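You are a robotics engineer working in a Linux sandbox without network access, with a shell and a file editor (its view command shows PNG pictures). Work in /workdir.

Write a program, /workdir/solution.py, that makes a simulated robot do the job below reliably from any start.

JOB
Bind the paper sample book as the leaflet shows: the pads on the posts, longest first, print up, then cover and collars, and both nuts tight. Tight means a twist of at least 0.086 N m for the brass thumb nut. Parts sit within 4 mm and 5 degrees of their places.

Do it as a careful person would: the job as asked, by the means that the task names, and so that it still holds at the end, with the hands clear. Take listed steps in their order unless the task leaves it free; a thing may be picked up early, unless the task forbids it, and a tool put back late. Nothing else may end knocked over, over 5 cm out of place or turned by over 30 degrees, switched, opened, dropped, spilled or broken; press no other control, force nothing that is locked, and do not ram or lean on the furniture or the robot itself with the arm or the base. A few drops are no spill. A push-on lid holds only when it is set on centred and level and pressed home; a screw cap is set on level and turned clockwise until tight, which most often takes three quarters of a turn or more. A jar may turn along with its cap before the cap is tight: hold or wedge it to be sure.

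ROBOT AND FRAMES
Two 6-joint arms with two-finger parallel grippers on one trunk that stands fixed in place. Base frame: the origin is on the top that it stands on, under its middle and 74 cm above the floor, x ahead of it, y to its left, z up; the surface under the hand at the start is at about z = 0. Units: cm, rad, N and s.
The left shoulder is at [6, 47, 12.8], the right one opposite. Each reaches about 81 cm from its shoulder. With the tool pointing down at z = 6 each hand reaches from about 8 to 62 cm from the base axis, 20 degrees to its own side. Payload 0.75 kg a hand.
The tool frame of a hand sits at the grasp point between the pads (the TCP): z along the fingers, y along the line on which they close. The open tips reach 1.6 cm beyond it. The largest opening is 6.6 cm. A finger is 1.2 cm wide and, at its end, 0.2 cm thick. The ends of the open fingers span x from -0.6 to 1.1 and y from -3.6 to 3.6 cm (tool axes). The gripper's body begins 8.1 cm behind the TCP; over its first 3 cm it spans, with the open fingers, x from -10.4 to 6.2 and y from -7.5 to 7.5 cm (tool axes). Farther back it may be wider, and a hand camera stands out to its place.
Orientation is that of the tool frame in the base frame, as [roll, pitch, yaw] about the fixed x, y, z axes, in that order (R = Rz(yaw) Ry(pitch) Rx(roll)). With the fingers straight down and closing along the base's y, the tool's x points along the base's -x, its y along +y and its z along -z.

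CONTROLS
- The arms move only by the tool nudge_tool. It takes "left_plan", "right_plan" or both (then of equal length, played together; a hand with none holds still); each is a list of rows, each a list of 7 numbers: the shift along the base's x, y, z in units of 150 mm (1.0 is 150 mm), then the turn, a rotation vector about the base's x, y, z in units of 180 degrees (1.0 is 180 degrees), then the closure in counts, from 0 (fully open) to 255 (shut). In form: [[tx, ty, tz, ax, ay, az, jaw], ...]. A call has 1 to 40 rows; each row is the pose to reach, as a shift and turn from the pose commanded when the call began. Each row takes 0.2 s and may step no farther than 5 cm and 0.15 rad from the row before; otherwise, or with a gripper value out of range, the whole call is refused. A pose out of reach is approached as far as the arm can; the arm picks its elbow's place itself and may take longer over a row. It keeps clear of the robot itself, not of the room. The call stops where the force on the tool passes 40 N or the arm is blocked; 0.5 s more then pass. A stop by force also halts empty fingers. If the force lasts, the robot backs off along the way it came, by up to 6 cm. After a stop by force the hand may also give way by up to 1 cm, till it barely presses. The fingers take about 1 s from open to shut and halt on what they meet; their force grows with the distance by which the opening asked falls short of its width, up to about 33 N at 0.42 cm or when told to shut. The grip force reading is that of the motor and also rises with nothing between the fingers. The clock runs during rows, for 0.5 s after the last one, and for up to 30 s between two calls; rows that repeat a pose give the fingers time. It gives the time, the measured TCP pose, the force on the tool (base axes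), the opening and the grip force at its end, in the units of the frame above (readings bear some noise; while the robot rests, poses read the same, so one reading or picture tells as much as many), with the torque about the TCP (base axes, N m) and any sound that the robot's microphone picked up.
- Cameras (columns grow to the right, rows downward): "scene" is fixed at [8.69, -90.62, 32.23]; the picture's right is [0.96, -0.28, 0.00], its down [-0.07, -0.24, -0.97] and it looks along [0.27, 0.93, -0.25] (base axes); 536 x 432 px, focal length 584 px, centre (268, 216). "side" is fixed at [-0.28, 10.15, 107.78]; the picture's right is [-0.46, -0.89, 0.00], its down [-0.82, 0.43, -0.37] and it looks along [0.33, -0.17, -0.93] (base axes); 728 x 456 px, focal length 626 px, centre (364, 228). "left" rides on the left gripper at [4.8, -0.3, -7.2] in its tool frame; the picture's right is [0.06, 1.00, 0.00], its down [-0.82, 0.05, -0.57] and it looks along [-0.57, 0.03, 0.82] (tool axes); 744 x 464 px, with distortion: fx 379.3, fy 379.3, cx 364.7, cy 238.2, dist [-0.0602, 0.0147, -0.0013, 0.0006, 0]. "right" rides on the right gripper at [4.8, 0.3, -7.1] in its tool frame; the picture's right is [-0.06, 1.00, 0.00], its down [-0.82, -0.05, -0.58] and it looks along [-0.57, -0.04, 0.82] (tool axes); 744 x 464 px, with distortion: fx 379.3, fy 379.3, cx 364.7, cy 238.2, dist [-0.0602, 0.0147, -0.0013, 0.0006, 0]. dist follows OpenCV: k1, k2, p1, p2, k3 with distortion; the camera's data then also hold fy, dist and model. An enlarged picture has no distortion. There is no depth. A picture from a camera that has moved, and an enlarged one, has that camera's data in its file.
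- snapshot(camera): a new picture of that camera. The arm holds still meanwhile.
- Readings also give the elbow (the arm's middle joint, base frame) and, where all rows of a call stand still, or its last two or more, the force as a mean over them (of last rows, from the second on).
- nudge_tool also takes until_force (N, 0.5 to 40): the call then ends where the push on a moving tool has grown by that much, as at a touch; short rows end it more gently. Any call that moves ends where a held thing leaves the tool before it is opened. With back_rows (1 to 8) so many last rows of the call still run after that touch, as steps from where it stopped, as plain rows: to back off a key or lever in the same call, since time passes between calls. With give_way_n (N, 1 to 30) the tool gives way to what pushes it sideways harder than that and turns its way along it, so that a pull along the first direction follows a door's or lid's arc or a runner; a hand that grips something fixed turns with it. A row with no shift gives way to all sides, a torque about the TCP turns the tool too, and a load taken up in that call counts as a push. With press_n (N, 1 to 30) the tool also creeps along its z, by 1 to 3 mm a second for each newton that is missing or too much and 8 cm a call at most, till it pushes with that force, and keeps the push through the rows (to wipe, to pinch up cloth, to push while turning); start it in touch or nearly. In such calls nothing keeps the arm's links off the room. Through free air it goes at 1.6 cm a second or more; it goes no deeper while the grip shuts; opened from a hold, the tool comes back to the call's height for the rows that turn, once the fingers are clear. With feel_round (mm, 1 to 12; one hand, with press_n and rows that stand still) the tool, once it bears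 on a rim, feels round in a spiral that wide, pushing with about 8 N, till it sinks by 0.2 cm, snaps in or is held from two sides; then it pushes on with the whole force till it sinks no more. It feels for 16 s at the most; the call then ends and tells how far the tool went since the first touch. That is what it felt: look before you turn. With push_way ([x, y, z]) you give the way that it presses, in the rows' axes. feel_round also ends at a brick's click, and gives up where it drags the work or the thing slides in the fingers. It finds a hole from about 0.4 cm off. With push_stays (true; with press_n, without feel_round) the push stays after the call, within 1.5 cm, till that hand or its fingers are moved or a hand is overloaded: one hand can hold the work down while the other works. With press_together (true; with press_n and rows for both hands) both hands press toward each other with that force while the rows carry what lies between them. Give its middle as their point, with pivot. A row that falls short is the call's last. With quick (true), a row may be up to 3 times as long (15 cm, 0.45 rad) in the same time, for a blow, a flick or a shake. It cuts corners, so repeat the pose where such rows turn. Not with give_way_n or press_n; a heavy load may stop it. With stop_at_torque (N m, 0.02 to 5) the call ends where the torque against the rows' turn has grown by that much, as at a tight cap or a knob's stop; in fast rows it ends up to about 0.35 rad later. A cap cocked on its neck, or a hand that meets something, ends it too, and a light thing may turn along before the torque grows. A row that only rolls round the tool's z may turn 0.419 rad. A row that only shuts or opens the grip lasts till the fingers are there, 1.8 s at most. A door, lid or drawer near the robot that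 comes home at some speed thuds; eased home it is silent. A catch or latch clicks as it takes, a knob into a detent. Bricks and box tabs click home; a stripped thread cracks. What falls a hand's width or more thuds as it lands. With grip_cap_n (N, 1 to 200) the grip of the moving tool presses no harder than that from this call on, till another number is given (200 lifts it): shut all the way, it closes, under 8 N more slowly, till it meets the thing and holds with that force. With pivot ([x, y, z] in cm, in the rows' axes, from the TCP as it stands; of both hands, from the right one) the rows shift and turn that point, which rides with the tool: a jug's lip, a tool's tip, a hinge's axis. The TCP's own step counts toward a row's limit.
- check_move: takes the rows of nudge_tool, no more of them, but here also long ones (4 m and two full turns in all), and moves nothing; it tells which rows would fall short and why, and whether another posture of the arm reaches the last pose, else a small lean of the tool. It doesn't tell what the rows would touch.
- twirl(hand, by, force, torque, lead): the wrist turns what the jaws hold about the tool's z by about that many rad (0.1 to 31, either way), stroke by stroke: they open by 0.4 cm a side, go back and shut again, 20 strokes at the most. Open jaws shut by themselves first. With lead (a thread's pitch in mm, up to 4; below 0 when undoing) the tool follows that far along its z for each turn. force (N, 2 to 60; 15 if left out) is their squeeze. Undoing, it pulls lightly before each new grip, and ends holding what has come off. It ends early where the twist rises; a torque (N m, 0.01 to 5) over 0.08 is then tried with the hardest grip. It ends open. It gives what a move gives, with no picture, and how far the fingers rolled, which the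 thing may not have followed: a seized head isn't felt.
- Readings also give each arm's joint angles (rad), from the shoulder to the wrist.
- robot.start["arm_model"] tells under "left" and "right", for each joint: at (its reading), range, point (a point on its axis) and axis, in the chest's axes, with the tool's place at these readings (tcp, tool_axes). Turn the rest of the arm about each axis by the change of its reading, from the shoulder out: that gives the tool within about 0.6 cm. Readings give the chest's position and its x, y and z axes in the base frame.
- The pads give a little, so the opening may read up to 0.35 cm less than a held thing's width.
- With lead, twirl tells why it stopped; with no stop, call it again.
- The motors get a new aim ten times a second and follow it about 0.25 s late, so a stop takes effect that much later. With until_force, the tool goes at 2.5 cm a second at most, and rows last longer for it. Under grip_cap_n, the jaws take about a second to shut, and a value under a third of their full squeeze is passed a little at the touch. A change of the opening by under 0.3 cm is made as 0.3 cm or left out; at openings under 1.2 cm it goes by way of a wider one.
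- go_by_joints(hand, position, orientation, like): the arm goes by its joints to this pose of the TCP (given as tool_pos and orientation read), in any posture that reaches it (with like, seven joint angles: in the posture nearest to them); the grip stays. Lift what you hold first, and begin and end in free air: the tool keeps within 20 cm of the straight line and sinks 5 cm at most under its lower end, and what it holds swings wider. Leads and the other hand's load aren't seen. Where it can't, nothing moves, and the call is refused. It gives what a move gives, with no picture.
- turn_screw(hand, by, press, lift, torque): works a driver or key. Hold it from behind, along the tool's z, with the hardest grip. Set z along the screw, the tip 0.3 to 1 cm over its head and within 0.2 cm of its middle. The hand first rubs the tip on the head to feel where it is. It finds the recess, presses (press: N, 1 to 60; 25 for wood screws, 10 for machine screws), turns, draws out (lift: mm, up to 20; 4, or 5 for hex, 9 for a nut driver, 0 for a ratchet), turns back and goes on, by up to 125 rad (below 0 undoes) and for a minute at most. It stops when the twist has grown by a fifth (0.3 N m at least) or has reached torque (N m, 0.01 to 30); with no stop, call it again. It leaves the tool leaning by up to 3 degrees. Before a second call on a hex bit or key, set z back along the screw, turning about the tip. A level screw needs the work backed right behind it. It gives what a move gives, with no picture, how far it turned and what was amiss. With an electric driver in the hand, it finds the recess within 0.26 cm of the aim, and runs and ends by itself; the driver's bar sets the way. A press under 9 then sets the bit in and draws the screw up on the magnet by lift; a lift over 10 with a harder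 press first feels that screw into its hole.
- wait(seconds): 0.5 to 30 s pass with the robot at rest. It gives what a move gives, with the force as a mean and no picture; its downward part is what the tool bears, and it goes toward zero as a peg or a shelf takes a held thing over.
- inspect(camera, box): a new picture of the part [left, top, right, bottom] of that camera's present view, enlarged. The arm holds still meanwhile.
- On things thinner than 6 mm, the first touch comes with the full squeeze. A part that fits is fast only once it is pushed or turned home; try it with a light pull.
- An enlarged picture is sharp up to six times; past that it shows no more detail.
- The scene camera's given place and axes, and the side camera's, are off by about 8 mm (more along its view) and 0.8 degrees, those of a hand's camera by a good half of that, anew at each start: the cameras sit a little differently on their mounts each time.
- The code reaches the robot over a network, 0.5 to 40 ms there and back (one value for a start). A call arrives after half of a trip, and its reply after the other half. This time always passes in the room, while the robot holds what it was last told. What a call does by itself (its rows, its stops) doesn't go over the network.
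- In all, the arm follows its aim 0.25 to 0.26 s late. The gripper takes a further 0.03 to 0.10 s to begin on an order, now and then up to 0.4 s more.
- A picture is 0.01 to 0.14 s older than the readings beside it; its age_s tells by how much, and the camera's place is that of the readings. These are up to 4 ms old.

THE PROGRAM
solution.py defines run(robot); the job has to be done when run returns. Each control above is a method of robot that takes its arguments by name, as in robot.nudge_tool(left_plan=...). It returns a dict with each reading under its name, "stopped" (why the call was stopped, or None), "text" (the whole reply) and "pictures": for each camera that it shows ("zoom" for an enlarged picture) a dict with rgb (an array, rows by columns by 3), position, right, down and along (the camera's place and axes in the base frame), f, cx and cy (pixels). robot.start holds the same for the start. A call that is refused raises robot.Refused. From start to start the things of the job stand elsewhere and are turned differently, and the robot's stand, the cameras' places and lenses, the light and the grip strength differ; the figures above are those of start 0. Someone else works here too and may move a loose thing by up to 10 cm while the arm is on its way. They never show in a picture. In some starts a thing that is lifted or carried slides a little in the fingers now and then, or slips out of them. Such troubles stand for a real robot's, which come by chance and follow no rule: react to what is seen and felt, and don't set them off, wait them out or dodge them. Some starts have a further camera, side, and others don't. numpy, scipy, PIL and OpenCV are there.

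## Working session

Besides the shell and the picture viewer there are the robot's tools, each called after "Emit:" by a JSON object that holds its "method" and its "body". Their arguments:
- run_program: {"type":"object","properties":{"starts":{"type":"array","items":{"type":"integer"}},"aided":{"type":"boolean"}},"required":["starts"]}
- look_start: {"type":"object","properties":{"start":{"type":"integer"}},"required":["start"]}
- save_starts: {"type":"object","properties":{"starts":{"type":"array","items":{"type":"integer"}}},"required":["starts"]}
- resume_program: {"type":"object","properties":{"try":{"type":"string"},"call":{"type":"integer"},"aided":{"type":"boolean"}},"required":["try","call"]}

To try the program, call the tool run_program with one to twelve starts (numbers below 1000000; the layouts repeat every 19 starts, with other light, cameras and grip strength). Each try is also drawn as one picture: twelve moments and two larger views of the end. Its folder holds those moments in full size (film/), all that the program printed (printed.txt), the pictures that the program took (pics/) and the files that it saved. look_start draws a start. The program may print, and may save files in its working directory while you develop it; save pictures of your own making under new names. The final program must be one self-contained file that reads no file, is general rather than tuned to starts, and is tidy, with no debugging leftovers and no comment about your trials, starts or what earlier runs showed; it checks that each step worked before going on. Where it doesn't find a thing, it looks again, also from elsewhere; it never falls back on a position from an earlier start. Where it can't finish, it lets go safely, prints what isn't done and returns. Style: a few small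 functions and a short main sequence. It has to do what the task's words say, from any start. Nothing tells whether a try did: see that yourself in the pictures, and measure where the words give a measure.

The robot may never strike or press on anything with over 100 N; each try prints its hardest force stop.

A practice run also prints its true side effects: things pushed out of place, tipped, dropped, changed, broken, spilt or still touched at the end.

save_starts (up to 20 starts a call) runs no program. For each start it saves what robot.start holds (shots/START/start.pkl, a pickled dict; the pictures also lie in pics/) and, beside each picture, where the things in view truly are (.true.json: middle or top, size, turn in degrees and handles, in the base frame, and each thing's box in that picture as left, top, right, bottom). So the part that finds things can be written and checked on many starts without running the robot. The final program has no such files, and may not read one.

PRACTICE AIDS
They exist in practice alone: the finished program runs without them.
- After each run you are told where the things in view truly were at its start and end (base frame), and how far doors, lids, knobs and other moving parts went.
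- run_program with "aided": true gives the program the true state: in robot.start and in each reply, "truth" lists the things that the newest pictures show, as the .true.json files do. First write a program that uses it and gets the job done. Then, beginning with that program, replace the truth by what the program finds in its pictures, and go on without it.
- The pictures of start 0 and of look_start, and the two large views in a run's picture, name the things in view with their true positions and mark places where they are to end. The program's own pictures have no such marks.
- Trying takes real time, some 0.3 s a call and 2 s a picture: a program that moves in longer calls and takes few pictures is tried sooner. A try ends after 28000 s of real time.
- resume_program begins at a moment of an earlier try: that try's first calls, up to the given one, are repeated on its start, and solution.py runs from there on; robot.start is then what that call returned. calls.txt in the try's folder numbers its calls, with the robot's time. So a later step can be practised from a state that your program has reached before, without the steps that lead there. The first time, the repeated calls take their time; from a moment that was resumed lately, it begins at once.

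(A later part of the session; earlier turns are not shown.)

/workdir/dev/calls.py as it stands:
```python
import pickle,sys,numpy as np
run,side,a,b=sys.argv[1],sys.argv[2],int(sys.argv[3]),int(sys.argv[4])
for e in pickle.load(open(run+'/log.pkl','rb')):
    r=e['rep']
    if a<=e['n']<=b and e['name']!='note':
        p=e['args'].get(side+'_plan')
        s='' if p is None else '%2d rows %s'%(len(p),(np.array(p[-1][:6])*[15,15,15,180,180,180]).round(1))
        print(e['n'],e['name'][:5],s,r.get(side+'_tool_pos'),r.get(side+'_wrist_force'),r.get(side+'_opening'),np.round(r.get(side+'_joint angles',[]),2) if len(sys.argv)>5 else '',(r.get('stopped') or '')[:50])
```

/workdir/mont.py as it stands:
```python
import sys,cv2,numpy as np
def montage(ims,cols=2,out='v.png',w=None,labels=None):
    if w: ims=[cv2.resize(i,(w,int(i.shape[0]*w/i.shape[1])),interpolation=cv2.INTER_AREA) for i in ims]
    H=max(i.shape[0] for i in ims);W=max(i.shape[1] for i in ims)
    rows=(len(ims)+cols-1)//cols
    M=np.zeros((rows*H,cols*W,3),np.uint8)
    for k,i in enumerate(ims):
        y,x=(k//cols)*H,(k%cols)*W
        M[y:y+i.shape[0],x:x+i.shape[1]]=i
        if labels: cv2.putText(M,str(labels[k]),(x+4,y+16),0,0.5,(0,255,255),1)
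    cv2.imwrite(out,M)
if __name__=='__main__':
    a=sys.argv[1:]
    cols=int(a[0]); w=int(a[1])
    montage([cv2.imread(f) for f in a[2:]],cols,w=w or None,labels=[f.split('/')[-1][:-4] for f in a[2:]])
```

Emit:
{"method": "run_program", "body": {"starts": [57,58,60,61]}}

```text
start 57: the program ran to its end; ended at 725 s after 512 calls; force stops 12, the hardest at 54 N; side effects: none; picture: runs/023_start57/film.png
truly, at the start (base frame, cm): black sample pad middle [32.1, -36.9, 1.7], turned -86.0 degrees; purple sample pad middle [35.9, 43.1, 1.7], turned -106.0 degrees; blue sample pad middle [31.2, 26.6, 1.7], turned -106.0 degrees; teal sample pad middle [30.9, -19.7, 1.7], turned -86.0 degrees; green sample pad middle [33.5, 34.9, 1.7], turned -106.0 degrees; yellow sample pad middle [30.3, -11.2, 1.7], turned -86.0 degrees; orange sample pad middle [31.5, -28.3, 1.7], turned -86.0 degrees; red sample pad middle [28.8, 18.3, 1.7], turned -106.0 degrees; pink sample pad middle [46.6, 23.0, 1.7], turned -90.0 degrees; leather cover middle [46.7, 14.4, 1.7], turned -90.0 degrees; steel collar middle [46.6, -6.0, 0.3], turned -32.0 degrees; steel collar middle [15.8, -6.3, 0.3], turned -169.0 degrees; brass thumb nut middle [50.4, -6.5, 0.6], turned -52.0 degrees; brass thumb nut middle [41.0, -45.2, 0.6], turned -133.0 degrees; back board middle [31.3, 0.0, 4.4], turned -90.0 degrees; card stock pack middle [66.0, -45.0, 6.3], turned -87.0 degrees
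truly, at the end (base frame, cm): black sample pad middle [31.7, 0.0, 1.3], turned -90.0 degrees; purple sample pad middle [32.5, -0.1, 1.9], turned -90.0 degrees; blue sample pad middle [33.3, 0.0, 2.5], turned -90.0 degrees; teal sample pad middle [34.0, 0.0, 3.1], turned -89.0 degrees; green sample pad middle [34.7, -0.1, 3.7], turned -89.0 degrees; yellow sample pad middle [35.5, 0.0, 4.3], turned -89.0 degrees; orange sample pad middle [36.2, 0.0, 4.9], turned -89.0 degrees; red sample pad middle [37.0, 0.0, 5.5], turned -89.0 degrees; pink sample pad middle [37.7, 0.0, 6.1], turned -89.0 degrees; leather cover middle [14.2, 8.9, 0.3], turned -129.0 degrees; steel collar middle [46.6, -6.0, 0.3], turned -32.0 degrees; steel collar middle [15.8, -6.3, 0.3], turned -169.0 degrees; brass thumb nut middle [50.4, -6.5, 0.6], turned -52.0 degrees; brass thumb nut middle [41.0, -45.2, 0.6], turned -133.0 degrees; ribbed rest middle [32.1, 30.8, 0.7], turned -105.0 degrees; ribbed rest middle [31.2, -24.0, 0.7], turned -86.0 degrees
[192] yellow pad: it is not where it was seen
[356] cover: it does not sit well in the fingers
[374] cover: stopped in row 2 (left hand): the force on the tool passed its limit at 50 N (the readings are from after the stop); the commanded pose is now the measured one
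[387] cover: it does not sit well in the fingers
[404] cover: stopped in row 2 (left hand): the force on the tool passed its limit at 49 N (the readings are from after the stop); the commanded pose is now the measured one
[415] cover: stopped in row 2 (left hand): the force on the tool passed its limit at 52 N (the readings are from after the stop); the commanded pose is now the measured one
[426] cover: stopped in row 2 (left hand): the force on the tool passed its limit at 52 N (the readings are from after the stop); the commanded pose is now the measured one
[437] cover: stopped in row 2 (left hand): the force on the tool passed its limit at 53 N (the readings are from after the stop); the commanded pose is now the measured one
[448] cover: stopped in row 2 (left hand): the force on the tool passed its limit at 44 N (the readings are from after the stop); the commanded pose is now the measured one
[458] cover: stopped in row 3 (left hand): the force on the tool passed its limit at 40 N (the readings are from after the stop); the commanded pose is now the measured one
[468] cover: stopped in row 1 (left hand): the force on the tool passed its limit at 51 N (the readings are from after the stop); the commanded pose is now the measured one
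[478] cover: stopped in row 3 (left hand): the force on the tool passed its limit at 43 N (the readings are from after the stop); the commanded pose is now the measured one
[488] cover: stopped in row 2 (left hand): the force on the tool passed its limit at 54 N (the readings are from after the stop); the commanded pose is now the measured one
[498] cover: stopped in row 3 (left hand): the force on the tool passed its limit at 40 N (the readings are from after the stop); the commanded pose is now the measured one
[508] cover: stopped in row 2 (left hand): the force on the tool passed its limit at 54 N (the readings are from after the stop); the commanded pose is now the measured one
[512] Not done: cover, collar, collar, nut, nut

start 58: the program ran to its end; ended at 617 s after 385 calls; force stops 0; side effects: none; picture: runs/023_start58/film.png
truly, at the start (base frame, cm): black sample pad middle [20.7, -28.1, 1.7], turned -97.0 degrees; purple sample pad middle [32.0, 50.0, 1.7], turned -90.0 degrees; blue sample pad middle [32.1, 32.8, 1.7], turned -90.0 degrees; teal sample pad middle [22.6, -11.1, 1.7], turned -97.0 degrees; green sample pad middle [32.0, 41.4, 1.7], turned -90.0 degrees; yellow sample pad middle [23.6, -2.5, 1.7], turned -97.0 degrees; orange sample pad middle [21.6, -19.6, 1.7], turned -97.0 degrees; red sample pad middle [32.2, 24.2, 1.7], turned -90.0 degrees; pink sample pad middle [48.6, 35.0, 1.7], turned -88.0 degrees; leather cover middle [48.9, 26.4, 1.7], turned -88.0 degrees; steel collar middle [33.7, 17.2, 0.3], turned -4.0 degrees; steel collar middle [34.2, -6.7, 0.3], turned -125.0 degrees; brass thumb nut middle [49.0, 13.4, 0.6], turned 18.0 degrees; brass thumb nut middle [43.6, -26.0, 0.6], turned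 104.0 degrees; back board middle [31.3, 10.0, 4.4], turned -90.0 degrees; ribbed rest middle [22.1, -15.3, 0.7], turned -97.0 degrees
truly, at the end (base frame, cm): black sample pad middle [31.8, 10.1, 1.4], turned -90.0 degrees; purple sample pad middle [32.0, 50.0, 1.7], turned -90.0 degrees; blue sample pad middle [32.1, 32.8, 1.7], turned -90.0 degrees; teal sample pad middle [22.6, -11.1, 1.7], turned -97.0 degrees; green sample pad middle [32.0, 41.4, 1.7], turned -90.0 degrees; yellow sample pad middle [23.6, -2.5, 1.7], turned -97.0 degrees; orange sample pad middle [21.6, -19.6, 1.7], turned -97.0 degrees; red sample pad middle [32.2, 24.2, 1.7], turned -90.0 degrees; pink sample pad middle [48.6, 35.0, 1.7], turned -88.0 degrees; leather cover middle [48.9, 26.4, 1.7], turned -88.0 degrees; steel collar middle [33.7, 17.2, 0.3], turned -4.0 degrees; steel collar middle [34.2, -6.7, 0.3], turned -125.0 degrees; brass thumb nut middle [49.0, 13.4, 0.6], turned 18.0 degrees; brass thumb nut middle [43.6, -26.0, 0.6], turned 104.0 degrees; ribbed rest middle [32.1, 37.1, 0.7], turned -90.0 degrees; ribbed rest middle [48.8, 30.7, 0.7], turned -88.0 degrees
[64] black pad: the posts are not to be seen
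[98] black pad: it is not at its place
[125] black pad: no hand can get at it
[151] black pad: no hand can get at it
[177] black pad: no hand can get at it
[203] black pad: no hand can get at it
[229] black pad: no hand can get at it
[255] black pad: no hand can get at it
[281] black pad: no hand can get at it
[307] black pad: no hand can get at it
[333] black pad: no hand can get at it
[359] black pad: no hand can get at it
[385] black pad: no hand can get at it
[385] Not done: black pad, purple pad, blue pad, teal pad, green pad, yellow pad, orange pad, red pad, pink pad, cover, collar, collar, nut, nut

start 60: the program ran to its end; ended at 640 s after 390 calls; force stops 0; side effects: none; picture: runs/023_start60/film.png
truly, at the start (base frame, cm): black sample pad middle [23.2, -26.9, 1.7], turned -87.0 degrees; purple sample pad middle [35.5, 52.9, 1.7], turned -108.0 degrees; blue sample pad middle [30.1, 36.5, 1.7], turned -108.0 degrees; teal sample pad middle [22.3, -9.7, 1.7], turned -87.0 degrees; green sample pad middle [32.8, 44.7, 1.7], turned -108.0 degrees; yellow sample pad middle [21.9, -1.1, 1.7], turned -87.0 degrees; orange sample pad middle [22.7, -18.3, 1.7], turned -87.0 degrees; red sample pad middle [27.5, 28.3, 1.7], turned -108.0 degrees; pink sample pad middle [49.1, 32.5, 1.7], turned -98.0 degrees; leather cover middle [47.9, 24.0, 1.7], turned -98.0 degrees; steel collar middle [22.2, 19.7, 0.3], turned 120.0 degrees; steel collar middle [39.2, -30.7, 0.3], turned 83.0 degrees; brass thumb nut middle [39.3, -8.9, 0.6], turned 8.0 degrees; brass thumb nut middle [47.4, 5.6, 0.6], turned -34.0 degrees; back board middle [31.3, 10.0, 4.4], turned -90.0 degrees; ribbed rest middle [22.5, -14.0, 0.7], turned -87.0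 degrees
truly, at the end (base frame, cm): black sample pad middle [31.7, 10.4, 1.3], turned -92.0 degrees; purple sample pad middle [35.5, 52.9, 1.7], turned -108.0 degrees; blue sample pad middle [30.1, 36.5, 1.7], turned -108.0 degrees; teal sample pad middle [22.3, -9.7, 1.7], turned -87.0 degrees; green sample pad middle [32.8, 44.7, 1.7], turned -108.0 degrees; yellow sample pad middle [21.9, -1.1, 1.7], turned -87.0 degrees; orange sample pad middle [22.7, -18.3, 1.7], turned -87.0 degrees; red sample pad middle [27.5, 28.3, 1.7], turned -108.0 degrees; pink sample pad middle [49.1, 32.5, 1.7], turned -98.0 degrees; leather cover middle [47.9, 24.0, 1.7], turned -98.0 degrees; steel collar middle [22.2, 19.7, 0.3], turned 120.0 degrees; steel collar middle [39.2, -30.7, 0.3], turned 83.0 degrees; brass thumb nut middle [39.3, -8.9, 0.6], turned 8.0 degrees; brass thumb nut middle [47.4, 5.6, 0.6], turned -34.0 degrees; ribbed rest middle [31.5, 40.6, 0.7], turned -108.0 degrees; ribbed rest middle [48.5, 28.2, 0.7], turned -98.0 degrees
[28] black pad: no hand can get at it
[54] black pad: no hand can get at it
[129] black pad: it is not at its place
[156] black pad: no hand can get at it
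[182] black pad: no hand can get at it
[208] black pad: no hand can get at it
[234] black pad: no hand can get at it
[260] black pad: no hand can get at it
[286] black pad: no hand can get at it
[312] black pad: no hand can get at it
[338] black pad: no hand can get at it
[364] black pad: no hand can get at it
[390] black pad: no hand can get at it
[390] Not done: black pad, purple pad, blue pad, teal pad, green pad, yellow pad, orange pad, red pad, pink pad, cover, collar, collar, nut, nut

start 61: the program ran to its end; ended at 1131 s after 721 calls; force stops 0; side effects: none; picture: runs/023_start61/film.png
truly, at the start (base frame, cm): black sample pad middle [30.4, -48.9, 1.7], turned -93.0 degrees; purple sample pad middle [24.5, 30.8, 1.7], turned -81.0 degrees; blue sample pad middle [27.3, 13.8, 1.7], turned -81.0 degrees; teal sample pad middle [31.3, -31.7, 1.7], turned -93.0 degrees; green sample pad middle [25.9, 22.3, 1.7], turned -81.0 degrees; yellow sample pad middle [31.7, -23.1, 1.7], turned -93.0 degrees; orange sample pad middle [30.8, -40.3, 1.7], turned -93.0 degrees; red sample pad middle [28.7, 5.4, 1.7], turned -81.0 degrees; pink sample pad middle [47.5, 22.4, 1.7], turned -126.0 degrees; leather cover middle [42.4, 15.5, 1.7], turned -126.0 degrees; steel collar middle [50.5, -53.9, 0.3], turned -6.0 degrees; steel collar middle [43.7, -1.2, 0.3], turned -132.0 degrees; brass thumb nut middle [21.2, -22.5, 0.6], turned 53.0 degrees; brass thumb nut middle [40.5, -38.4, 0.6], turned -167.0 degrees; ribbed rest middle [31.1, -36.0, 0.7], turned -93.0 degrees; peg board middle [47.0, -32.0, 0.7], turned -90.0 degrees
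truly, at the end (base frame, cm): black sample pad middle [31.7, -10.0, 1.3], turned -90.0 degrees; purple sample pad middle [32.4, -10.1, 1.9], turned -90.0 degrees; blue sample pad middle [33.1, -10.1, 2.5], turned -90.0 degrees; teal sample pad middle [33.9, -10.0, 3.1], turned -90.0 degrees; green sample pad middle [34.6, -10.0, 3.7], turned -90.0 degrees; yellow sample pad middle [35.4, -9.9, 4.3], turned -91.0 degrees; orange sample pad middle [36.2, -9.9, 4.9], turned -91.0 degrees; red sample pad middle [37.0, -10.1, 5.5], turned -89.0 degrees; pink sample pad middle [37.6, -10.1, 6.1], turned -90.0 degrees; leather cover middle [9.3, -0.3, 0.3], turned -91.0 degrees; steel collar middle [50.5, -53.9, 0.3], turned -6.0 degrees; steel collar middle [43.7, -1.2, 0.3], turned -132.0 degrees; brass thumb nut middle [21.2, -22.5, 0.6], turned 53.0 degrees; brass thumb nut middle [40.5, -38.4, 0.6], turned -167.0 degrees; ribbed rest middle [31.2, -35.9, 0.7], turned -93.0 degrees; peg board middle [47.0, -32.0, 0.7], turned -90.0 degrees
[407] cover: it is not where it was seen
[435] cover: no hand can get at it
[461] cover: no hand can get at it
[487] cover: no hand can get at it
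[513] cover: no hand can get at it
[539] cover: no hand can get at it
[565] cover: no hand can get at it
[591] cover: no hand can get at it
[617] cover: no hand can get at it
[643] cover: no hand can get at it
[669] cover: no hand can get at it
[695] cover: no hand can get at it
[721] cover: no hand can get at it
[721] Not done: cover, collar, collar, nut, nut
```

```bash
cd /workdir; for s in 58 60; do echo == $s; head -42 runs/023_start$s/trace.txt | cut -c1-150; done
```

```text
== 58
[28] PLAN black pad right from [ 30.5 -28.7   2. ] -6.0 tilt 0.0 to [14.   4.   0.6] -60.0 False
[31]   fit ok 1.00 [ 0.9 -0.1  0.2] [ 0.3 -0.2 -0.3] at [ 30.57 -28.75   2.02]
[33]   fit ok 1.00 [ 0.7 -0.1 -0.6] [-0.1  0.5 -0.1] at [ 30.65 -28.76   1.96]
[35]   press [ 0.2 -2.2 -2.2] [ 0.2 -0.1 -0.2] [0.4, 0.9, 3.9]
[36]   grip 255 5.5 [ 28.69 -28.81   2.61]
[38]   held ok 1.00 [-0.5 -3.  -0.2] [-0.1  0.3 -1.3] at [ 30.64 -29.19   5.62]
[46]   press [-0.9  0.   2.7] [ 0.2  0.1 -0.2] [-2.6, -11.8, 2.6]
[48] PLAN black pad left from [14.   4.   0.6] -60.0 tilt 0.0 to [41.  10.6  1.6] 1.0 True
[53]   fit ok 0.98 [-0.7  0.8  1.5] [ 0.   0.  -1.1] at [13.93  4.08  0.75]
[55]   fit ok 0.93 [ 0.1 -0.6 -0.2] [0.1 0.2 0. ] at [13.94  4.02  0.73]
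[58]   press [ 1.2 -0.6  1.4] [-0.3 -0.  -0.1] [1.8, -1.1, 15.4]
[59]   grip 255 5.5 [13.1   5.72  1.77]
[61]   held ok 0.87 [0.8 0.4 0. ] [-0.  -0.1  0.1] at [14.01  4.13  4.22]
[64]   held ok 0.93 [-0.1 -0.   0.1] [ 0.2 -0.5  0.2] at [36.94 10.37 10.18]
[64]   posts BAD 0.56 [ 4.5 -1.  -2. ] [ 0.   0.  -0.1] at [41.43 10.51  0.8 ]
[64] PRINT black pad: the posts are not to be seen
[68]   press [-0.9  0.4  0.5] [ 0.  -0.1  0.4] [0.9, -1.5, 11.4]
[70] PLAN black pad left from [12.   2.   0.6] -75.0 tilt 0.0 to [41.  10.6  1.6] 1.0 True
[74]   fit ok 0.96 [-2.   0.7  1.6] [ 0.3  0.3 -0.1] at [11.8   2.07  0.76]
[76]   fit ok 1.00 [ 0.1 -0.4 -0.1] [-0.2 -0.2  0.1] at [11.8   2.03  0.75]
[80]   press [0.1 0.4 1.6] [-0.  -0.  -0.3] [-2.1, 16.0, 8.6]
[81]   grip 255 5.5 [11.27  3.94  1.79]
[83]   held ok 0.89 [-0.1 -0.4 -0. ] [-0.   0.  -0.3] at [11.78  1.94  4.19]
[86]   held ok 0.96 [ 0.  0. -0.] [ 0.2 -0.4  0.2] at [36.74 10.46 10.14]
[86]   posts ok 0.61 [ 3.9 -0.8 -1.1] [ 0.   0.  -0.1] at [41.37 10.52  0.89]
[89]   settle True [-0.1  0.3 -1.7] [-0.   0.6 -0.2]
[90]   sink [39.23 10.6   9.46] [-1.6, 0.6, 1.8]
[91]   sink [39.23 10.63  8.91] [-2.4, 1.6, 1.8]
[92]   held ok 0.83 [ 0.1  0.1 -0. ] [-0.3  0.3 -0.1] at [41.22 10.66  7.81]
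[93]   press [-1.3  1.2  0.8] [0.2 0.3 0.1] [-1.5, 2.0, 11.7]
[98]   fit ok 0.83 [-2.9  1.   4.7] [0.2 1.2 0.3] at [41.07 10.62  1.96]
[98] PRINT black pad: it is not at its place
[125] PLAN FAIL black pad
[125] PRINT black pad: no hand can get at it
[151] PLAN FAIL black pad
[151] PRINT black pad: no hand can get at it
[177] PLAN FAIL black pad
[177] PRINT black pad: no hand can get at it
[203] PLAN FAIL black pad
[203] PRINT black pad: no hand can get at it
[229] PLAN FAIL black pad
[229] PRINT black pad: no hand can get at it
== 60
[28] PLAN FAIL black pad
[28] PRINT black pad: no hand can get at it
[54] PLAN FAIL black pad
[54] PRINT black pad: no hand can get at it
[80] PLAN black pad right from [ 31.6 -26.5   2. ] 3.0 tilt 0.0 to [14.   4.   0.6] -60.0 False
[83]   fit ok 1.00 [0.9 0.1 1. ] [-0.2 -0.3 -0.2] at [ 31.72 -26.47   2.06]
[85]   fit ok 1.00 [ 0.2  0.  -0.8] [-0.1  0.6 -0.2] at [ 31.74 -26.47   1.98]
[87]   press [-0.3 -1.6 -0.7] [-0.1 -0.1  0.3] [1.1, 0.9, 2.9]
[88]   grip 255 5.5 [ 29.72 -26.78   2.76]
[90]   held ok 1.00 [-0.  -2.8 -0. ] [-0.3 -0.  -1. ] at [ 31.67 -26.75   5.8 ]
[98]   press [0.3 0.3 0.6] [-0.2 -0.1 -0.1] [-1.9, -11.7, 0.0]
[100] PLAN black pad left from [14.   4.   0.6] -60.0 tilt 0.0 to [40.1 10.   1.6] 0.0 True
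[105]   fit ok 0.98 [1.  0.4 0.9] [ 0.2 -0.  -1.3] at [14.1   4.04  0.69]
[107]   fit ok 0.94 [ 0.2 -0.6 -0.3] [-0.   0.2  0.1] at [14.12  3.98  0.66]
[110]   press [-1.1  1.4  1.8] [-0.2  0.2 -0. ] [-3.4, 11.4, 11.7]
[111]   grip 255 5.48 [13.24  5.9   1.73]
[113]   held ok 0.87 [ 1.6  0.7 -0.1] [-0.1  0.1  0.4] at [14.2   4.2   3.94]
[116]   held ok 0.93 [-0.1 -0.   0.1] [ 0.2 -0.6  0.2] at [36.06  9.87 10.33]
[116]   posts ok 0.97 [1.3 0.2 1. ] [0. 0. 0.] at [40.26 10.03  1.1 ]
[120]   settle True [ 0.  -0.3  0.2] [ 0.3  1.1 -0.2]
[121]   sink [38.18 10.04  9.66] [0.1, -0.2, 0.7]
[122]   sink [38.13 10.12  9.02] [-0.2, 0.6, 1.6]
[123]   held ok 0.85 [ 0.1  0.1 -0.1] [-0.2  0.4 -0.1] at [40.24 10.16  7.84]
[124]   press [-0.5  0.7 -1.8] [ 0.2  0.2 -0.4] [2.2, -1.5, 11.5]
[129]   fit ok 0.78 [-2.4  0.5  3.9] [ 1.6  3.5 -1. ] at [40.03 10.08  2.09]
[129] PRINT black pad: it is not at its place
[156] PLAN FAIL black pad
[156] PRINT black pad: no hand can get at it
[182] PLAN FAIL black pad
[182] PRINT black pad: no hand can get at it
[208] PLAN FAIL black pad
[208] PRINT black pad: no hand can get at it
[234] PLAN FAIL black pad
[234] PRINT black pad: no hand can get at it
[260] PLAN FAIL black pad
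[260] PRINT black pad: no hand can get at it
[286] PLAN FAIL black pad
[286] PRINT black pad: no hand can get at it
[312] PLAN FAIL black pad
[312] PRINT black pad: no hand can get at it
[338] PLAN FAIL black pad
[338] PRINT black pad: no hand can get at it
```

```bash
cd /workdir; ls runs/023_start58/*.jpg | head -20 | xargs -n1 basename | tr '\n' ' '; python mont.py 2 744 runs/023_start58/d0064_post_posts.jpg runs/023_start58/d0086_post_posts.jpg runs/023_start58/d0098_*.jpg runs/023_start60/d0129_*.jpg
```

```text
d0031_blackpad_fit.jpg d0033_blackpad_fit.jpg d0038_blackpad_held.jpg d0053_blackpad_fit.jpg d0055_blackpad_fit.jpg d0061_blackpad_held.jpg d0064_blackpad_held.jpg d0064_post_posts.jpg d0074_blackpad_fit.jpg d0076_blackpad_fit.jpg d0083_blackpad_held.jpg d0086_blackpad_held.jpg d0086_post_posts.jpg d0092_blackpad_held.jpg d0098_blackpad_fit.jpg 
```

View /workdir/v.png

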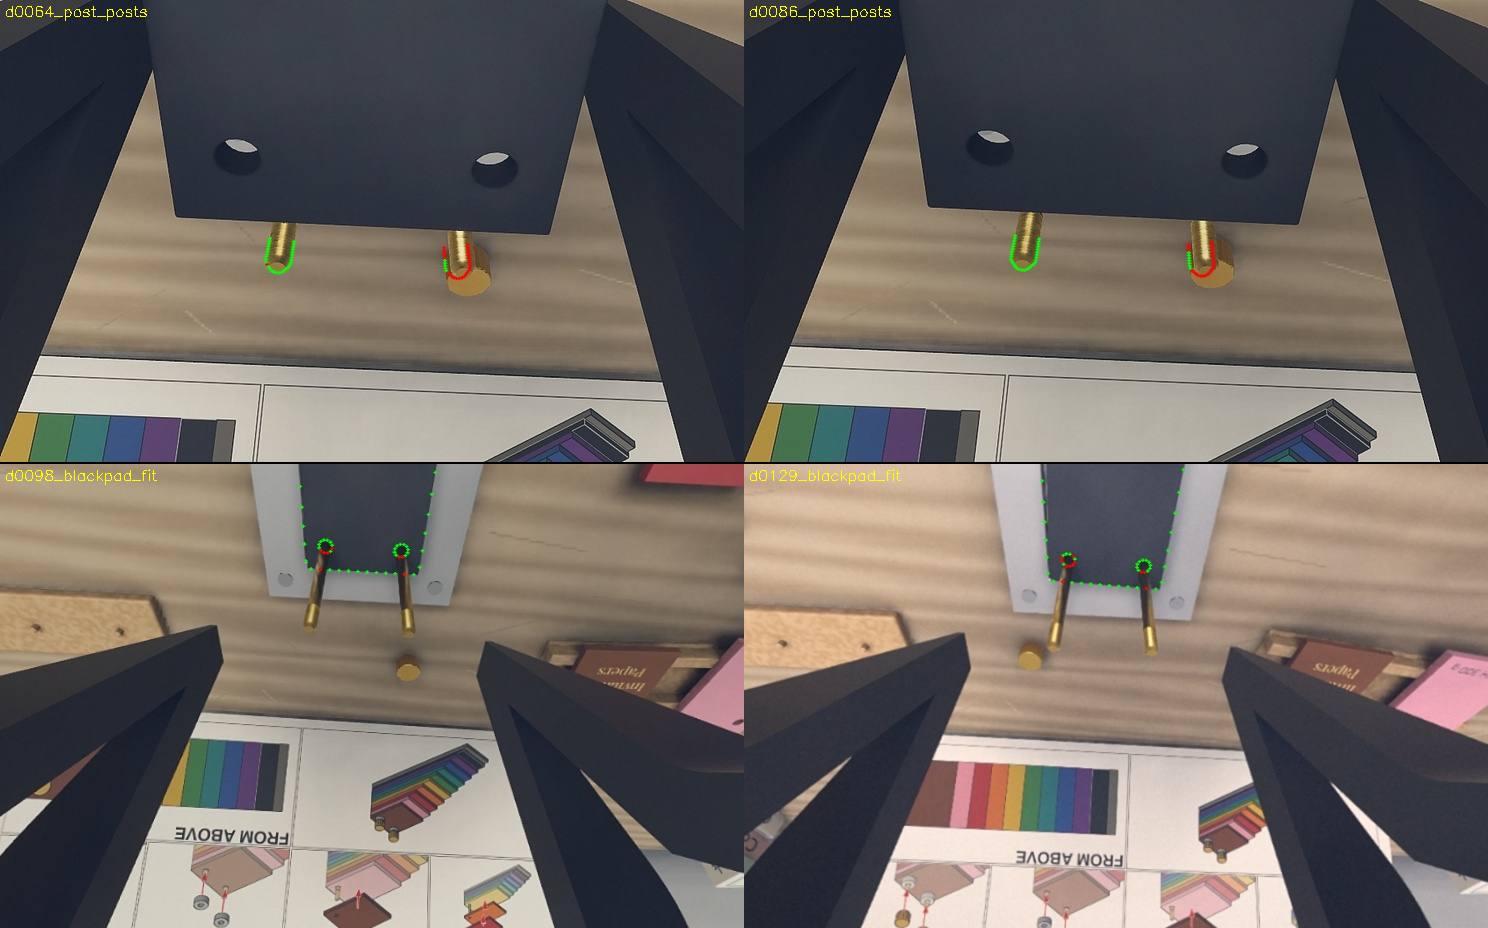

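```bash
cd /workdir; grep -n "PLAN" runs/023_start57/trace.txt | head -20 | cut -c1-130; awk -F'[][]' '$2>=345 && $2<=376' runs/023_start57/trace.txt | cut -c1-130; echo; grep -n "PLAN" runs/023_start61/trace.txt | head -16| cut -c1-130; awk -F'[][]' '$2>=375 && $2<=410' runs/023_start61/trace.txt | cut -c1-130; python dev/calls.py runs/023_start57 left 345 375 j
```

```text
1:[28] PLAN black pad right from [ 40.8 -36.5   2. ] 4.0 tilt 24.0 to [40.7 -0.3  1.6] -0.0 True
14:[59] PLAN purple pad left from [43.9 40.7  2. ] -16.0 tilt 24.0 to [40.7 -0.3  2.2] -0.0 True
28:[88] PLAN blue pad left from [38.4 24.3  2. ] -16.0 tilt 24.0 to [40.7 -0.3  2.8] -0.0 True
42:[118] PLAN teal pad right from [ 37.5 -19.5   2. ] 4.0 tilt 12.0 to [40.7 -0.3  3.4] -0.0 True
57:[153] PLAN green pad left from [39.3 33.   2. ] -16.0 tilt 12.0 to [40.7 -0.3  4. ] -0.0 True
71:[187] PLAN yellow pad right from [ 25.4 -11.7   2. ] -176.0 tilt 12.0 to [40.7 -0.3  4.6] -0.0 True
74:[219] PLAN yellow pad right from [ 35.4 -11.    2. ] 4.0 tilt 12.0 to [40.7 -0.3  4.6] -0.0 True
89:[246] PLAN orange pad right from [ 35.8 -28.3   2. ] 4.0 tilt 12.0 to [40.7 -0.3  5.2] -0.0 True
105:[278] PLAN red pad left from [32.4 17.1  2. ] -16.0 tilt 24.0 to [40.7 -0.3  5.8] -0.0 True
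119:[307] PLAN pink pad left from [49.6 22.7  2. ] 0.0 tilt 24.0 to [40.7 -0.3  6.4] -0.0 True
132:[333] PLAN cover left from [48.9 14.1  1.9] 0.0 tilt 24.0 to [40.7 -0.3  6.9] -0.0 True
146:[364] PLAN cover left from [14.   6.   0.5] -45.0 tilt 24.0 to [40.7 -0.3  6.9] -0.0 True
152:[376] PLAN cover left from [14.   5.8  0.5] -45.0 tilt 24.0 to [40.7 -0.3  6.9] -0.0 True
160:[394] PLAN cover left from [14.   6.   0.5] -45.0 tilt 24.0 to [40.7 -0.3  6.9] -0.0 True
166:[406] PLAN cover left from [14.2  6.   0.5] -45.0 tilt 24.0 to [40.7 -0.3  6.9] -0.0 True
172:[417] PLAN cover left from [14.5  6.2  0.5] -45.0 tilt 24.0 to [40.7 -0.3  6.9] -0.0 True
178:[428] PLAN cover left from [14.6  6.2  0.5] -44.0 tilt 24.0 to [40.7 -0.3  6.9] -0.0 True
184:[439] PLAN cover left from [14.9  6.4  0.5] -44.0 tilt 24.0 to [40.7 -0.3  6.9] -0.0 True
190:[450] PLAN cover left from [15.2  6.6  0.5] -42.0 tilt 24.0 to [40.7 -0.3  6.9] -0.0 True
195:[458] PLAN cover left from [15.4  6.7  0.5] -42.0 tilt 24.0 to [40.7 -0.3  6.9] -0.0 True
[348]   held ok 0.89 [-0.3 -0.   0.1] [-0.  -0.4 -0.1] at [33.84 -0.22  9.91]
[348]   posts ok 0.90 [0.3 0.1 0.3] [ 0. -0. -0.] at [40.79 -0.27  1.03]
[353]   settle True [ 0.   0.  -1.3] [ 0.8  0.9 -0.3]
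[354]   sink [38.25 -0.28  9.  ] [0.3, 0.4, 1.8]
[355]   sink [38.26 -0.22  8.34] [0.6, -0.7, 2.9]
[356]   held BAD 0.46 [-2.6  0.1  1. ] [-0.1 -1.8 -0.1] at [40.53 -0.2   7.73]
[356] PRINT cover: it does not sit well in the fingers
[362]   press [ 1.  -0.8  6.3] [-0.7 -0.1  0.1] [-2.0, 19.3, 26.6]
[364] PLAN cover left from [14.   6.   0.5] -45.0 tilt 24.0 to [40.7 -0.3  6.9] -0.0 True
[368]   fit ok 0.99 [-0.4 -1.2 -0.1] [0.3 0.2 0.3] at [13.96  5.88  0.49]
[370]   fit ok 1.00 [ 0.8 -0.4 -0.2] [-0.1 -0.4  0.1] at [14.04  5.83  0.47]
[373]   press [1.6 0.3 5.1] [-0.4 -0.   0.1] [-6.0, 23.4, 28.5]
[374]   grip 255 6.38 [12.38  7.67  1.86]
[374] PRINT cover: stopped in row 2 (left hand): the force on the tool passed its limit at 50 N (the readings are from after the s
[376] PLAN cover left from [14.   5.8  0.5] -45.0 tilt 24.0 to [40.7 -0.3  6.9] -0.0 True

1:[28] PLAN black pad right from [ 39.1 -49.4   2. ] -3.0 tilt 0.0 to [ 40.4 -10.    1.6] 0.0 True
15:[56] PLAN purple pad left from [32.4 32.1  2. ] 9.0 tilt 0.0 to [18.   2.   0.6] -45.0 False
22:[74] PLAN purple pad right from [18.   2.   0.6] -45.0 tilt 0.0 to [ 40.4 -10.    2.2] 0.0 True
37:[107] PLAN blue pad left from [34.4 14.9  2. ] 9.0 tilt 0.0 to [18.   2.   0.6] -45.0 False
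44:[124] PLAN blue pad right from [18.   2.   0.6] -45.0 tilt 0.0 to [ 40.4 -10.    2.8] 0.0 True
59:[158] PLAN teal pad right from [ 24.7 -31.5   2. ] 177.0 tilt 0.0 to [ 40.4 -10.    3.4] 0.0 True
61:[162] PLAN teal pad right from [ 37.5 -32.1   2.1] -3.0 tilt 0.0 to [ 40.4 -10.    3.4] 0.0 True
76:[191] PLAN green pad left from [31.5 23.2  2. ] 9.0 tilt 0.0 to [18.   2.   0.6] -45.0 False
83:[210] PLAN green pad right from [18.   2.   0.6] -45.0 tilt 0.0 to [ 40.4 -10.    4. ] 0.0 True
97:[241] PLAN yellow pad right from [ 36.7 -23.4   2. ] -3.0 tilt 0.0 to [ 40.4 -10.    4.6] 0.0 True
111:[271] PLAN orange pad right from [ 35.  -40.6   2. ] -3.0 tilt 0.0 to [ 40.4 -10.    5.2] 0.0 True
125:[302] PLAN red pad right from [32.1  5.9  2. ] 9.0 tilt 12.0 to [ 40.4 -10.    5.8] 0.0 True
140:[334] PLAN pink pad left from [49.7 20.7  2. ] -36.0 tilt 0.0 to [18.   2.   0.6] 0.0 False
147:[351] PLAN pink pad right from [18.   2.   0.6] 0.0 tilt 0.0 to [ 40.4 -10.    6.4] 0.0 True
161:[382] PLAN cover left from [43.9 14.2  1.9] -36.0 tilt 0.0 to [18.   2.   0.5] 0.0 False
168:[400] PLAN cover right from [18.   2.   0.5] 0.0 tilt 0.0 to [ 40.4 -10.    6.9] 0.0 True
[375]   sink [ 38.39 -10.18   9.35] [-2.2, -2.5, 0.1]
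[376]   held ok 1.00 [ 0.1  0.  -0. ] [0.  0.6 0.1] at [ 40.36 -10.19   8.26]
[377]   press [ 0.1 -0.8 -1.3] [-0.4  0.2  0.3] [7.4, 7.2, -1.0]
[382]   fit ok 0.88 [-0.8 -0.6 -1. ] [ 0.  -0.5  0.2] at [ 40.3  -10.22   6.4 ]
[382] PLAN cover left from [43.9 14.2  1.9] -36.0 tilt 0.0 to [18.   2.   0.5] 0.0 False
[386]   fit ok 0.96 [ 0.9 -0.4  2. ] [-0.6 -1.4  0.1] at [44.04 14.18  2.1 ]
[388]   fit ok 0.99 [0.2 0.2 0.3] [ 0.1  0.6 -0.1] at [44.06 14.2   2.13]
[391]   press [ 0.  -0.4 -0.7] [-0.1 -0.1  0.1] [1.1, -1.4, 2.8]
[392]   grip 255 5.47 [42.43 15.32  3.  ]
[394]   held ok 0.79 [-0.4 -0.6  0.1] [ 0.3 -0.1 -0.1] at [44.12 13.9   5.93]
[398]   press [0.5 0.5 0.3] [ 0.1  0.  -0.1] [-0.6, -2.4, 10.9]
[400] PLAN cover right from [18.   2.   0.5] 0.0 tilt 0.0 to [ 40.4 -10.    6.9] 0.0 True
[405]   fit ok 0.99 [-1.2 -1.5  0.5] [-0.  -0.5 -0.1] at [17.88  1.85  0.55]
[407]   fit BAD 0.07 [-0.4 -0.   3.5] [ 0.1 -0.4  0.1] at [17.85  1.85  0.9 ]
[407] PRINT cover: it is not where it was seen
345 nudge  4 rows [-0.1  0.1  5.1 -0.1 -0.   0.2] [46.59, 14.19, 11.85] [0.0, 1.3, -5.8] 5.47 [ 0.81  0.41  0.    1.43 -0.4   1.04  0.94] 
346 nudge 10 rows [-15.3 -14.5  -2.1   0.9   0.1  -0.1] [31.41, -0.15, 11.7] [-2.3, 9.0, -1.4] 5.47 [ 1.24  0.56  0.    1.19 -0.47  1.29  1.33] 
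347 nudge  3 rows [-0.1  0.2 -1.5  0.6  0.2 -0.3] [31.44, -0.14, 10.68] [0.9, -2.0, 2.6] 5.47 [ 1.24  0.57  0.    1.22 -0.48  1.26  1.35] 
348 inspe  None None None [] 
349 nudge 10 rows [ 7.2 -0.1  0.8 -0.4  0.8  0.6] [38.41, -0.26, 10.88] [-5.4, 10.8, -2.4] 5.47 [ 1.11  0.68  0.    1.01 -0.44  1.29  1.18] 
350 nudge  4 rows [-0.2  0.3 -1.7  0.8  0.6  0.2] [38.28, -0.04, 9.46] [1.1, -3.1, 2.9] 5.47 [ 1.11  0.69  0.    1.03 -0.44  1.27  1.2 ] 
351 nudge  7 rows [ 0.  -0.1  0.5  0.1 -0.  -0.4] [38.29, -0.01, 9.69] [-4.9, 10.0, -1.3] 5.47 [ 1.11  0.7   0.    1.01 -0.43  1.3   1.18] 
352 nudge  7 rows [ 0.  -0.1  0.3 -0.3 -0.1 -0. ] [38.4, -0.13, 10.01] [-3.3, 7.3, -1.3] 5.47 [ 1.11  0.7   0.    1.   -0.43  1.3   1.18] 
353 nudge  7 rows [-0.1 -0.  -0.  -0.   0.2  0. ] [38.34, -0.12, 9.86] [-4.2, 9.7, -1.3] 5.47 [ 1.11  0.7   0.    1.01 -0.43  1.3   1.17] 
354 nudge  5 rows [-0.   0.1 -1.3  1.2  0.6  0. ] [38.36, -0.13, 9.1] [0.3, 0.4, 1.8] 5.47 [ 1.11  0.71  0.    1.01 -0.43  1.29  1.18] 
355 nudge  5 rows [-0.   0.1 -0.8  0.7  0.3 -0. ] [38.37, -0.08, 8.44] [0.6, -0.7, 2.9] 5.47 [ 1.11  0.72  0.    1.01 -0.43  1.29  1.18] 
356 snaps  None None None [] 
357 nudge  4 rows [ 0.  -0.2  6.4 -2.9 -1.2  0.2] [38.32, -0.21, 11.81] [0.0, 0.4, -4.4] 5.47 [ 1.11  0.71  0.    0.92 -0.42  1.38  1.14] 
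358 nudge 13 rows [-26.1   8.2  -1.7   0.2  -0.3 -45.7] [12.47, 7.95, 12.11] [0.4, -8.2, 0.1] 5.47 [ 1.57  0.01  0.    1.98 -0.42  0.9   0.98] 
359 nudge  6 rows [  0.   -0.1 -10.1   1.4   0.   -0.8] [12.19, 7.81, 3.3] [-0.4, -1.7, 3.6] 5.47 [ 1.58  0.18  0.    2.12 -0.59  0.62  1.2 ] 
360 nudge  3 rows [ 0.1 -0.5 -0.2 -0.4  0.3  0. ] [12.41, 7.81, 2.81] [-0.7, 5.6, 1.1] 5.47 [ 1.57  0.19  0.    2.12 -0.57  0.61  1.18] 
361 nudge  5 rows [-0.2  0.5 -2.1  0.8 -0.1 -0.3] [12.38, 7.82, 1.85] [-5.2, 10.6, 28.7] 5.5 [ 1.57  0.21  0.    2.14 -0.62  0.58  1.24] 
362 nudge  3 rows [-0.2 -0.6 -0.3 -0.3  0.6  0.3] [12.34, 7.63, 1.86] [-2.0, 19.3, 26.6] 5.5 [ 1.57  0.21  0.    2.13 -0.62  0.58  1.24] 
363 nudge  6 rows [ 0.2  0.3  0.2  0.  -0.3  0. ] [11.96, 7.27, 1.9] [-4.2, 6.6, 18.0] 6.58 [ 1.58  0.22  0.    2.13 -0.62  0.56  1.24] 
364 nudge  5 rows [-0.  -0.5  4.2 -1.9  0.2  0.4] [12.06, 7.71, 3.51] [0.0, 0.0, -5.1] 6.6 [ 1.57  0.18  0.    2.1  -0.54  0.64  1.15] 
365 nudge  3 rows [-0.   0.1  2.1  0.   0.2  0.3] [12.1, 7.79, 5.57] [-0.4, -0.6, -5.2] 6.6 [ 1.57  0.13  0.    2.08 -0.49  0.7   1.1 ] 
366 nudge  4 rows [-2.3  3.3  3.4  0.3 -0.7 -0.1] [10.0, 10.45, 9.62] [0.2, -7.1, -2.0] 6.6 [ 1.64 -0.03  0.    2.13 -0.47  0.82  1.12] 
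367 nudge  6 rows [ 0.  -0.3 -0.5  0.5  0.2  0.1] [9.96, 10.45, 9.63] [0.5, 1.5, -1.0] 6.6 [ 1.64 -0.03  0.    2.13 -0.47  0.82  1.12] 
368 snaps  None None None [] 
369 nudge  5 rows [ 2.3 -3.1 -6.4  0.2 -0.1 -0.4] [12.05, 7.45, 3.48] [-0.5, 5.1, 1.4] 6.6 [ 1.58  0.18  0.    2.1  -0.56  0.64  1.18] 
370 snaps  None None None [] 
371 nudge  3 rows [ 0.2  0.5 -0.9  0.5 -0.2  0.1] [12.24, 7.48, 2.97] [0.1, -0.5, 3.2] 6.6 [ 1.57  0.19  0.    2.11 -0.59  0.62  1.2 ] 
372 nudge  5 rows [ 0.   0.1 -1.7  0.2 -0.  -0.3] [12.36, 7.63, 1.85] [-6.0, 5.1, 21.4] 6.6 [ 1.57  0.22  0.    2.13 -0.63  0.58  1.25] 
373 nudge  3 rows [-0.1 -0.6 -0.1 -0.3  0.5 -0. ] [12.38, 7.63, 1.85] [-6.0, 23.4, 28.5] 6.6 [ 1.57  0.22  0.    2.13 -0.61  0.58  1.23] 
374 nudge  6 rows [ 0.1  0.3  0.2  0.  -0.   0.1] [12.45, 7.59, 1.86] [0.6, -0.2, -1.3] 6.38 [ 1.57  0.21  0.    2.13 -0.61  0.58  1.23] stopped in row 2 (left hand): the force on the too
375 nudge  6 rows [ 0.  -0.1  0.3 -0.5 -0.  -0. ] [12.6, 7.76, 1.88] [-1.2, -0.2, -0.8] 6.4 [ 1.57  0.21  0.    2.13 -0.61  0.59  1.24] 
```

```bash
cd /workdir; python mont.py 2 744 runs/023_start57/d0356_*.jpg runs/023_start57/d0387_*.jpg runs/023_start61/d0407_*.jpg runs/023_start57/d0192_*.jpg; awk -F'[][]' '$2>=187 && $2<=192' runs/023_start57/trace.txt | cut -c1-130;  awk -F'[][]' '$2>=376 && $2<=390' runs/023_start57/trace.txt | cut -c1-130
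```

```text
[187]   fit ok 0.85 [ 0.2 -0.4 -0.4] [-0.2 -0.2  0.3] at [40.76 -0.28  4.  ]
[187] PLAN yellow pad right from [ 25.4 -11.7   2. ] -176.0 tilt 12.0 to [40.7 -0.3  4.6] -0.0 True
[192]   fit BAD 0.54 [-3.4 -1.6  1.5] [ 0.4  0.4 -0.5] at [ 25.08 -11.9    2.15]
[192] PRINT yellow pad: it is not where it was seen
[376] PLAN cover left from [14.   5.8  0.5] -45.0 tilt 24.0 to [40.7 -0.3  6.9] -0.0 True
[379]   fit ok 1.00 [2.3 2.6 0.2] [0.2 0.3 0.9] at [14.27  6.1   0.49]
[381]   fit ok 1.00 [ 0.6 -0.3 -0.3] [-0.3 -0.3  0.1] at [14.33  6.07  0.46]
[384]   press [0.9 0.1 5.6] [-0.8  0.1  1.2] [-5.5, 25.9, 27.1]
[385]   grip 255 5.47 [12.66  7.65  1.88]
[387]   held BAD 0.55 [-0.5 -0.2  1.8] [-2.2 -0.3 -0.8] at [14.07  6.17  3.38]
[387] PRINT cover: it does not sit well in the fingers
```

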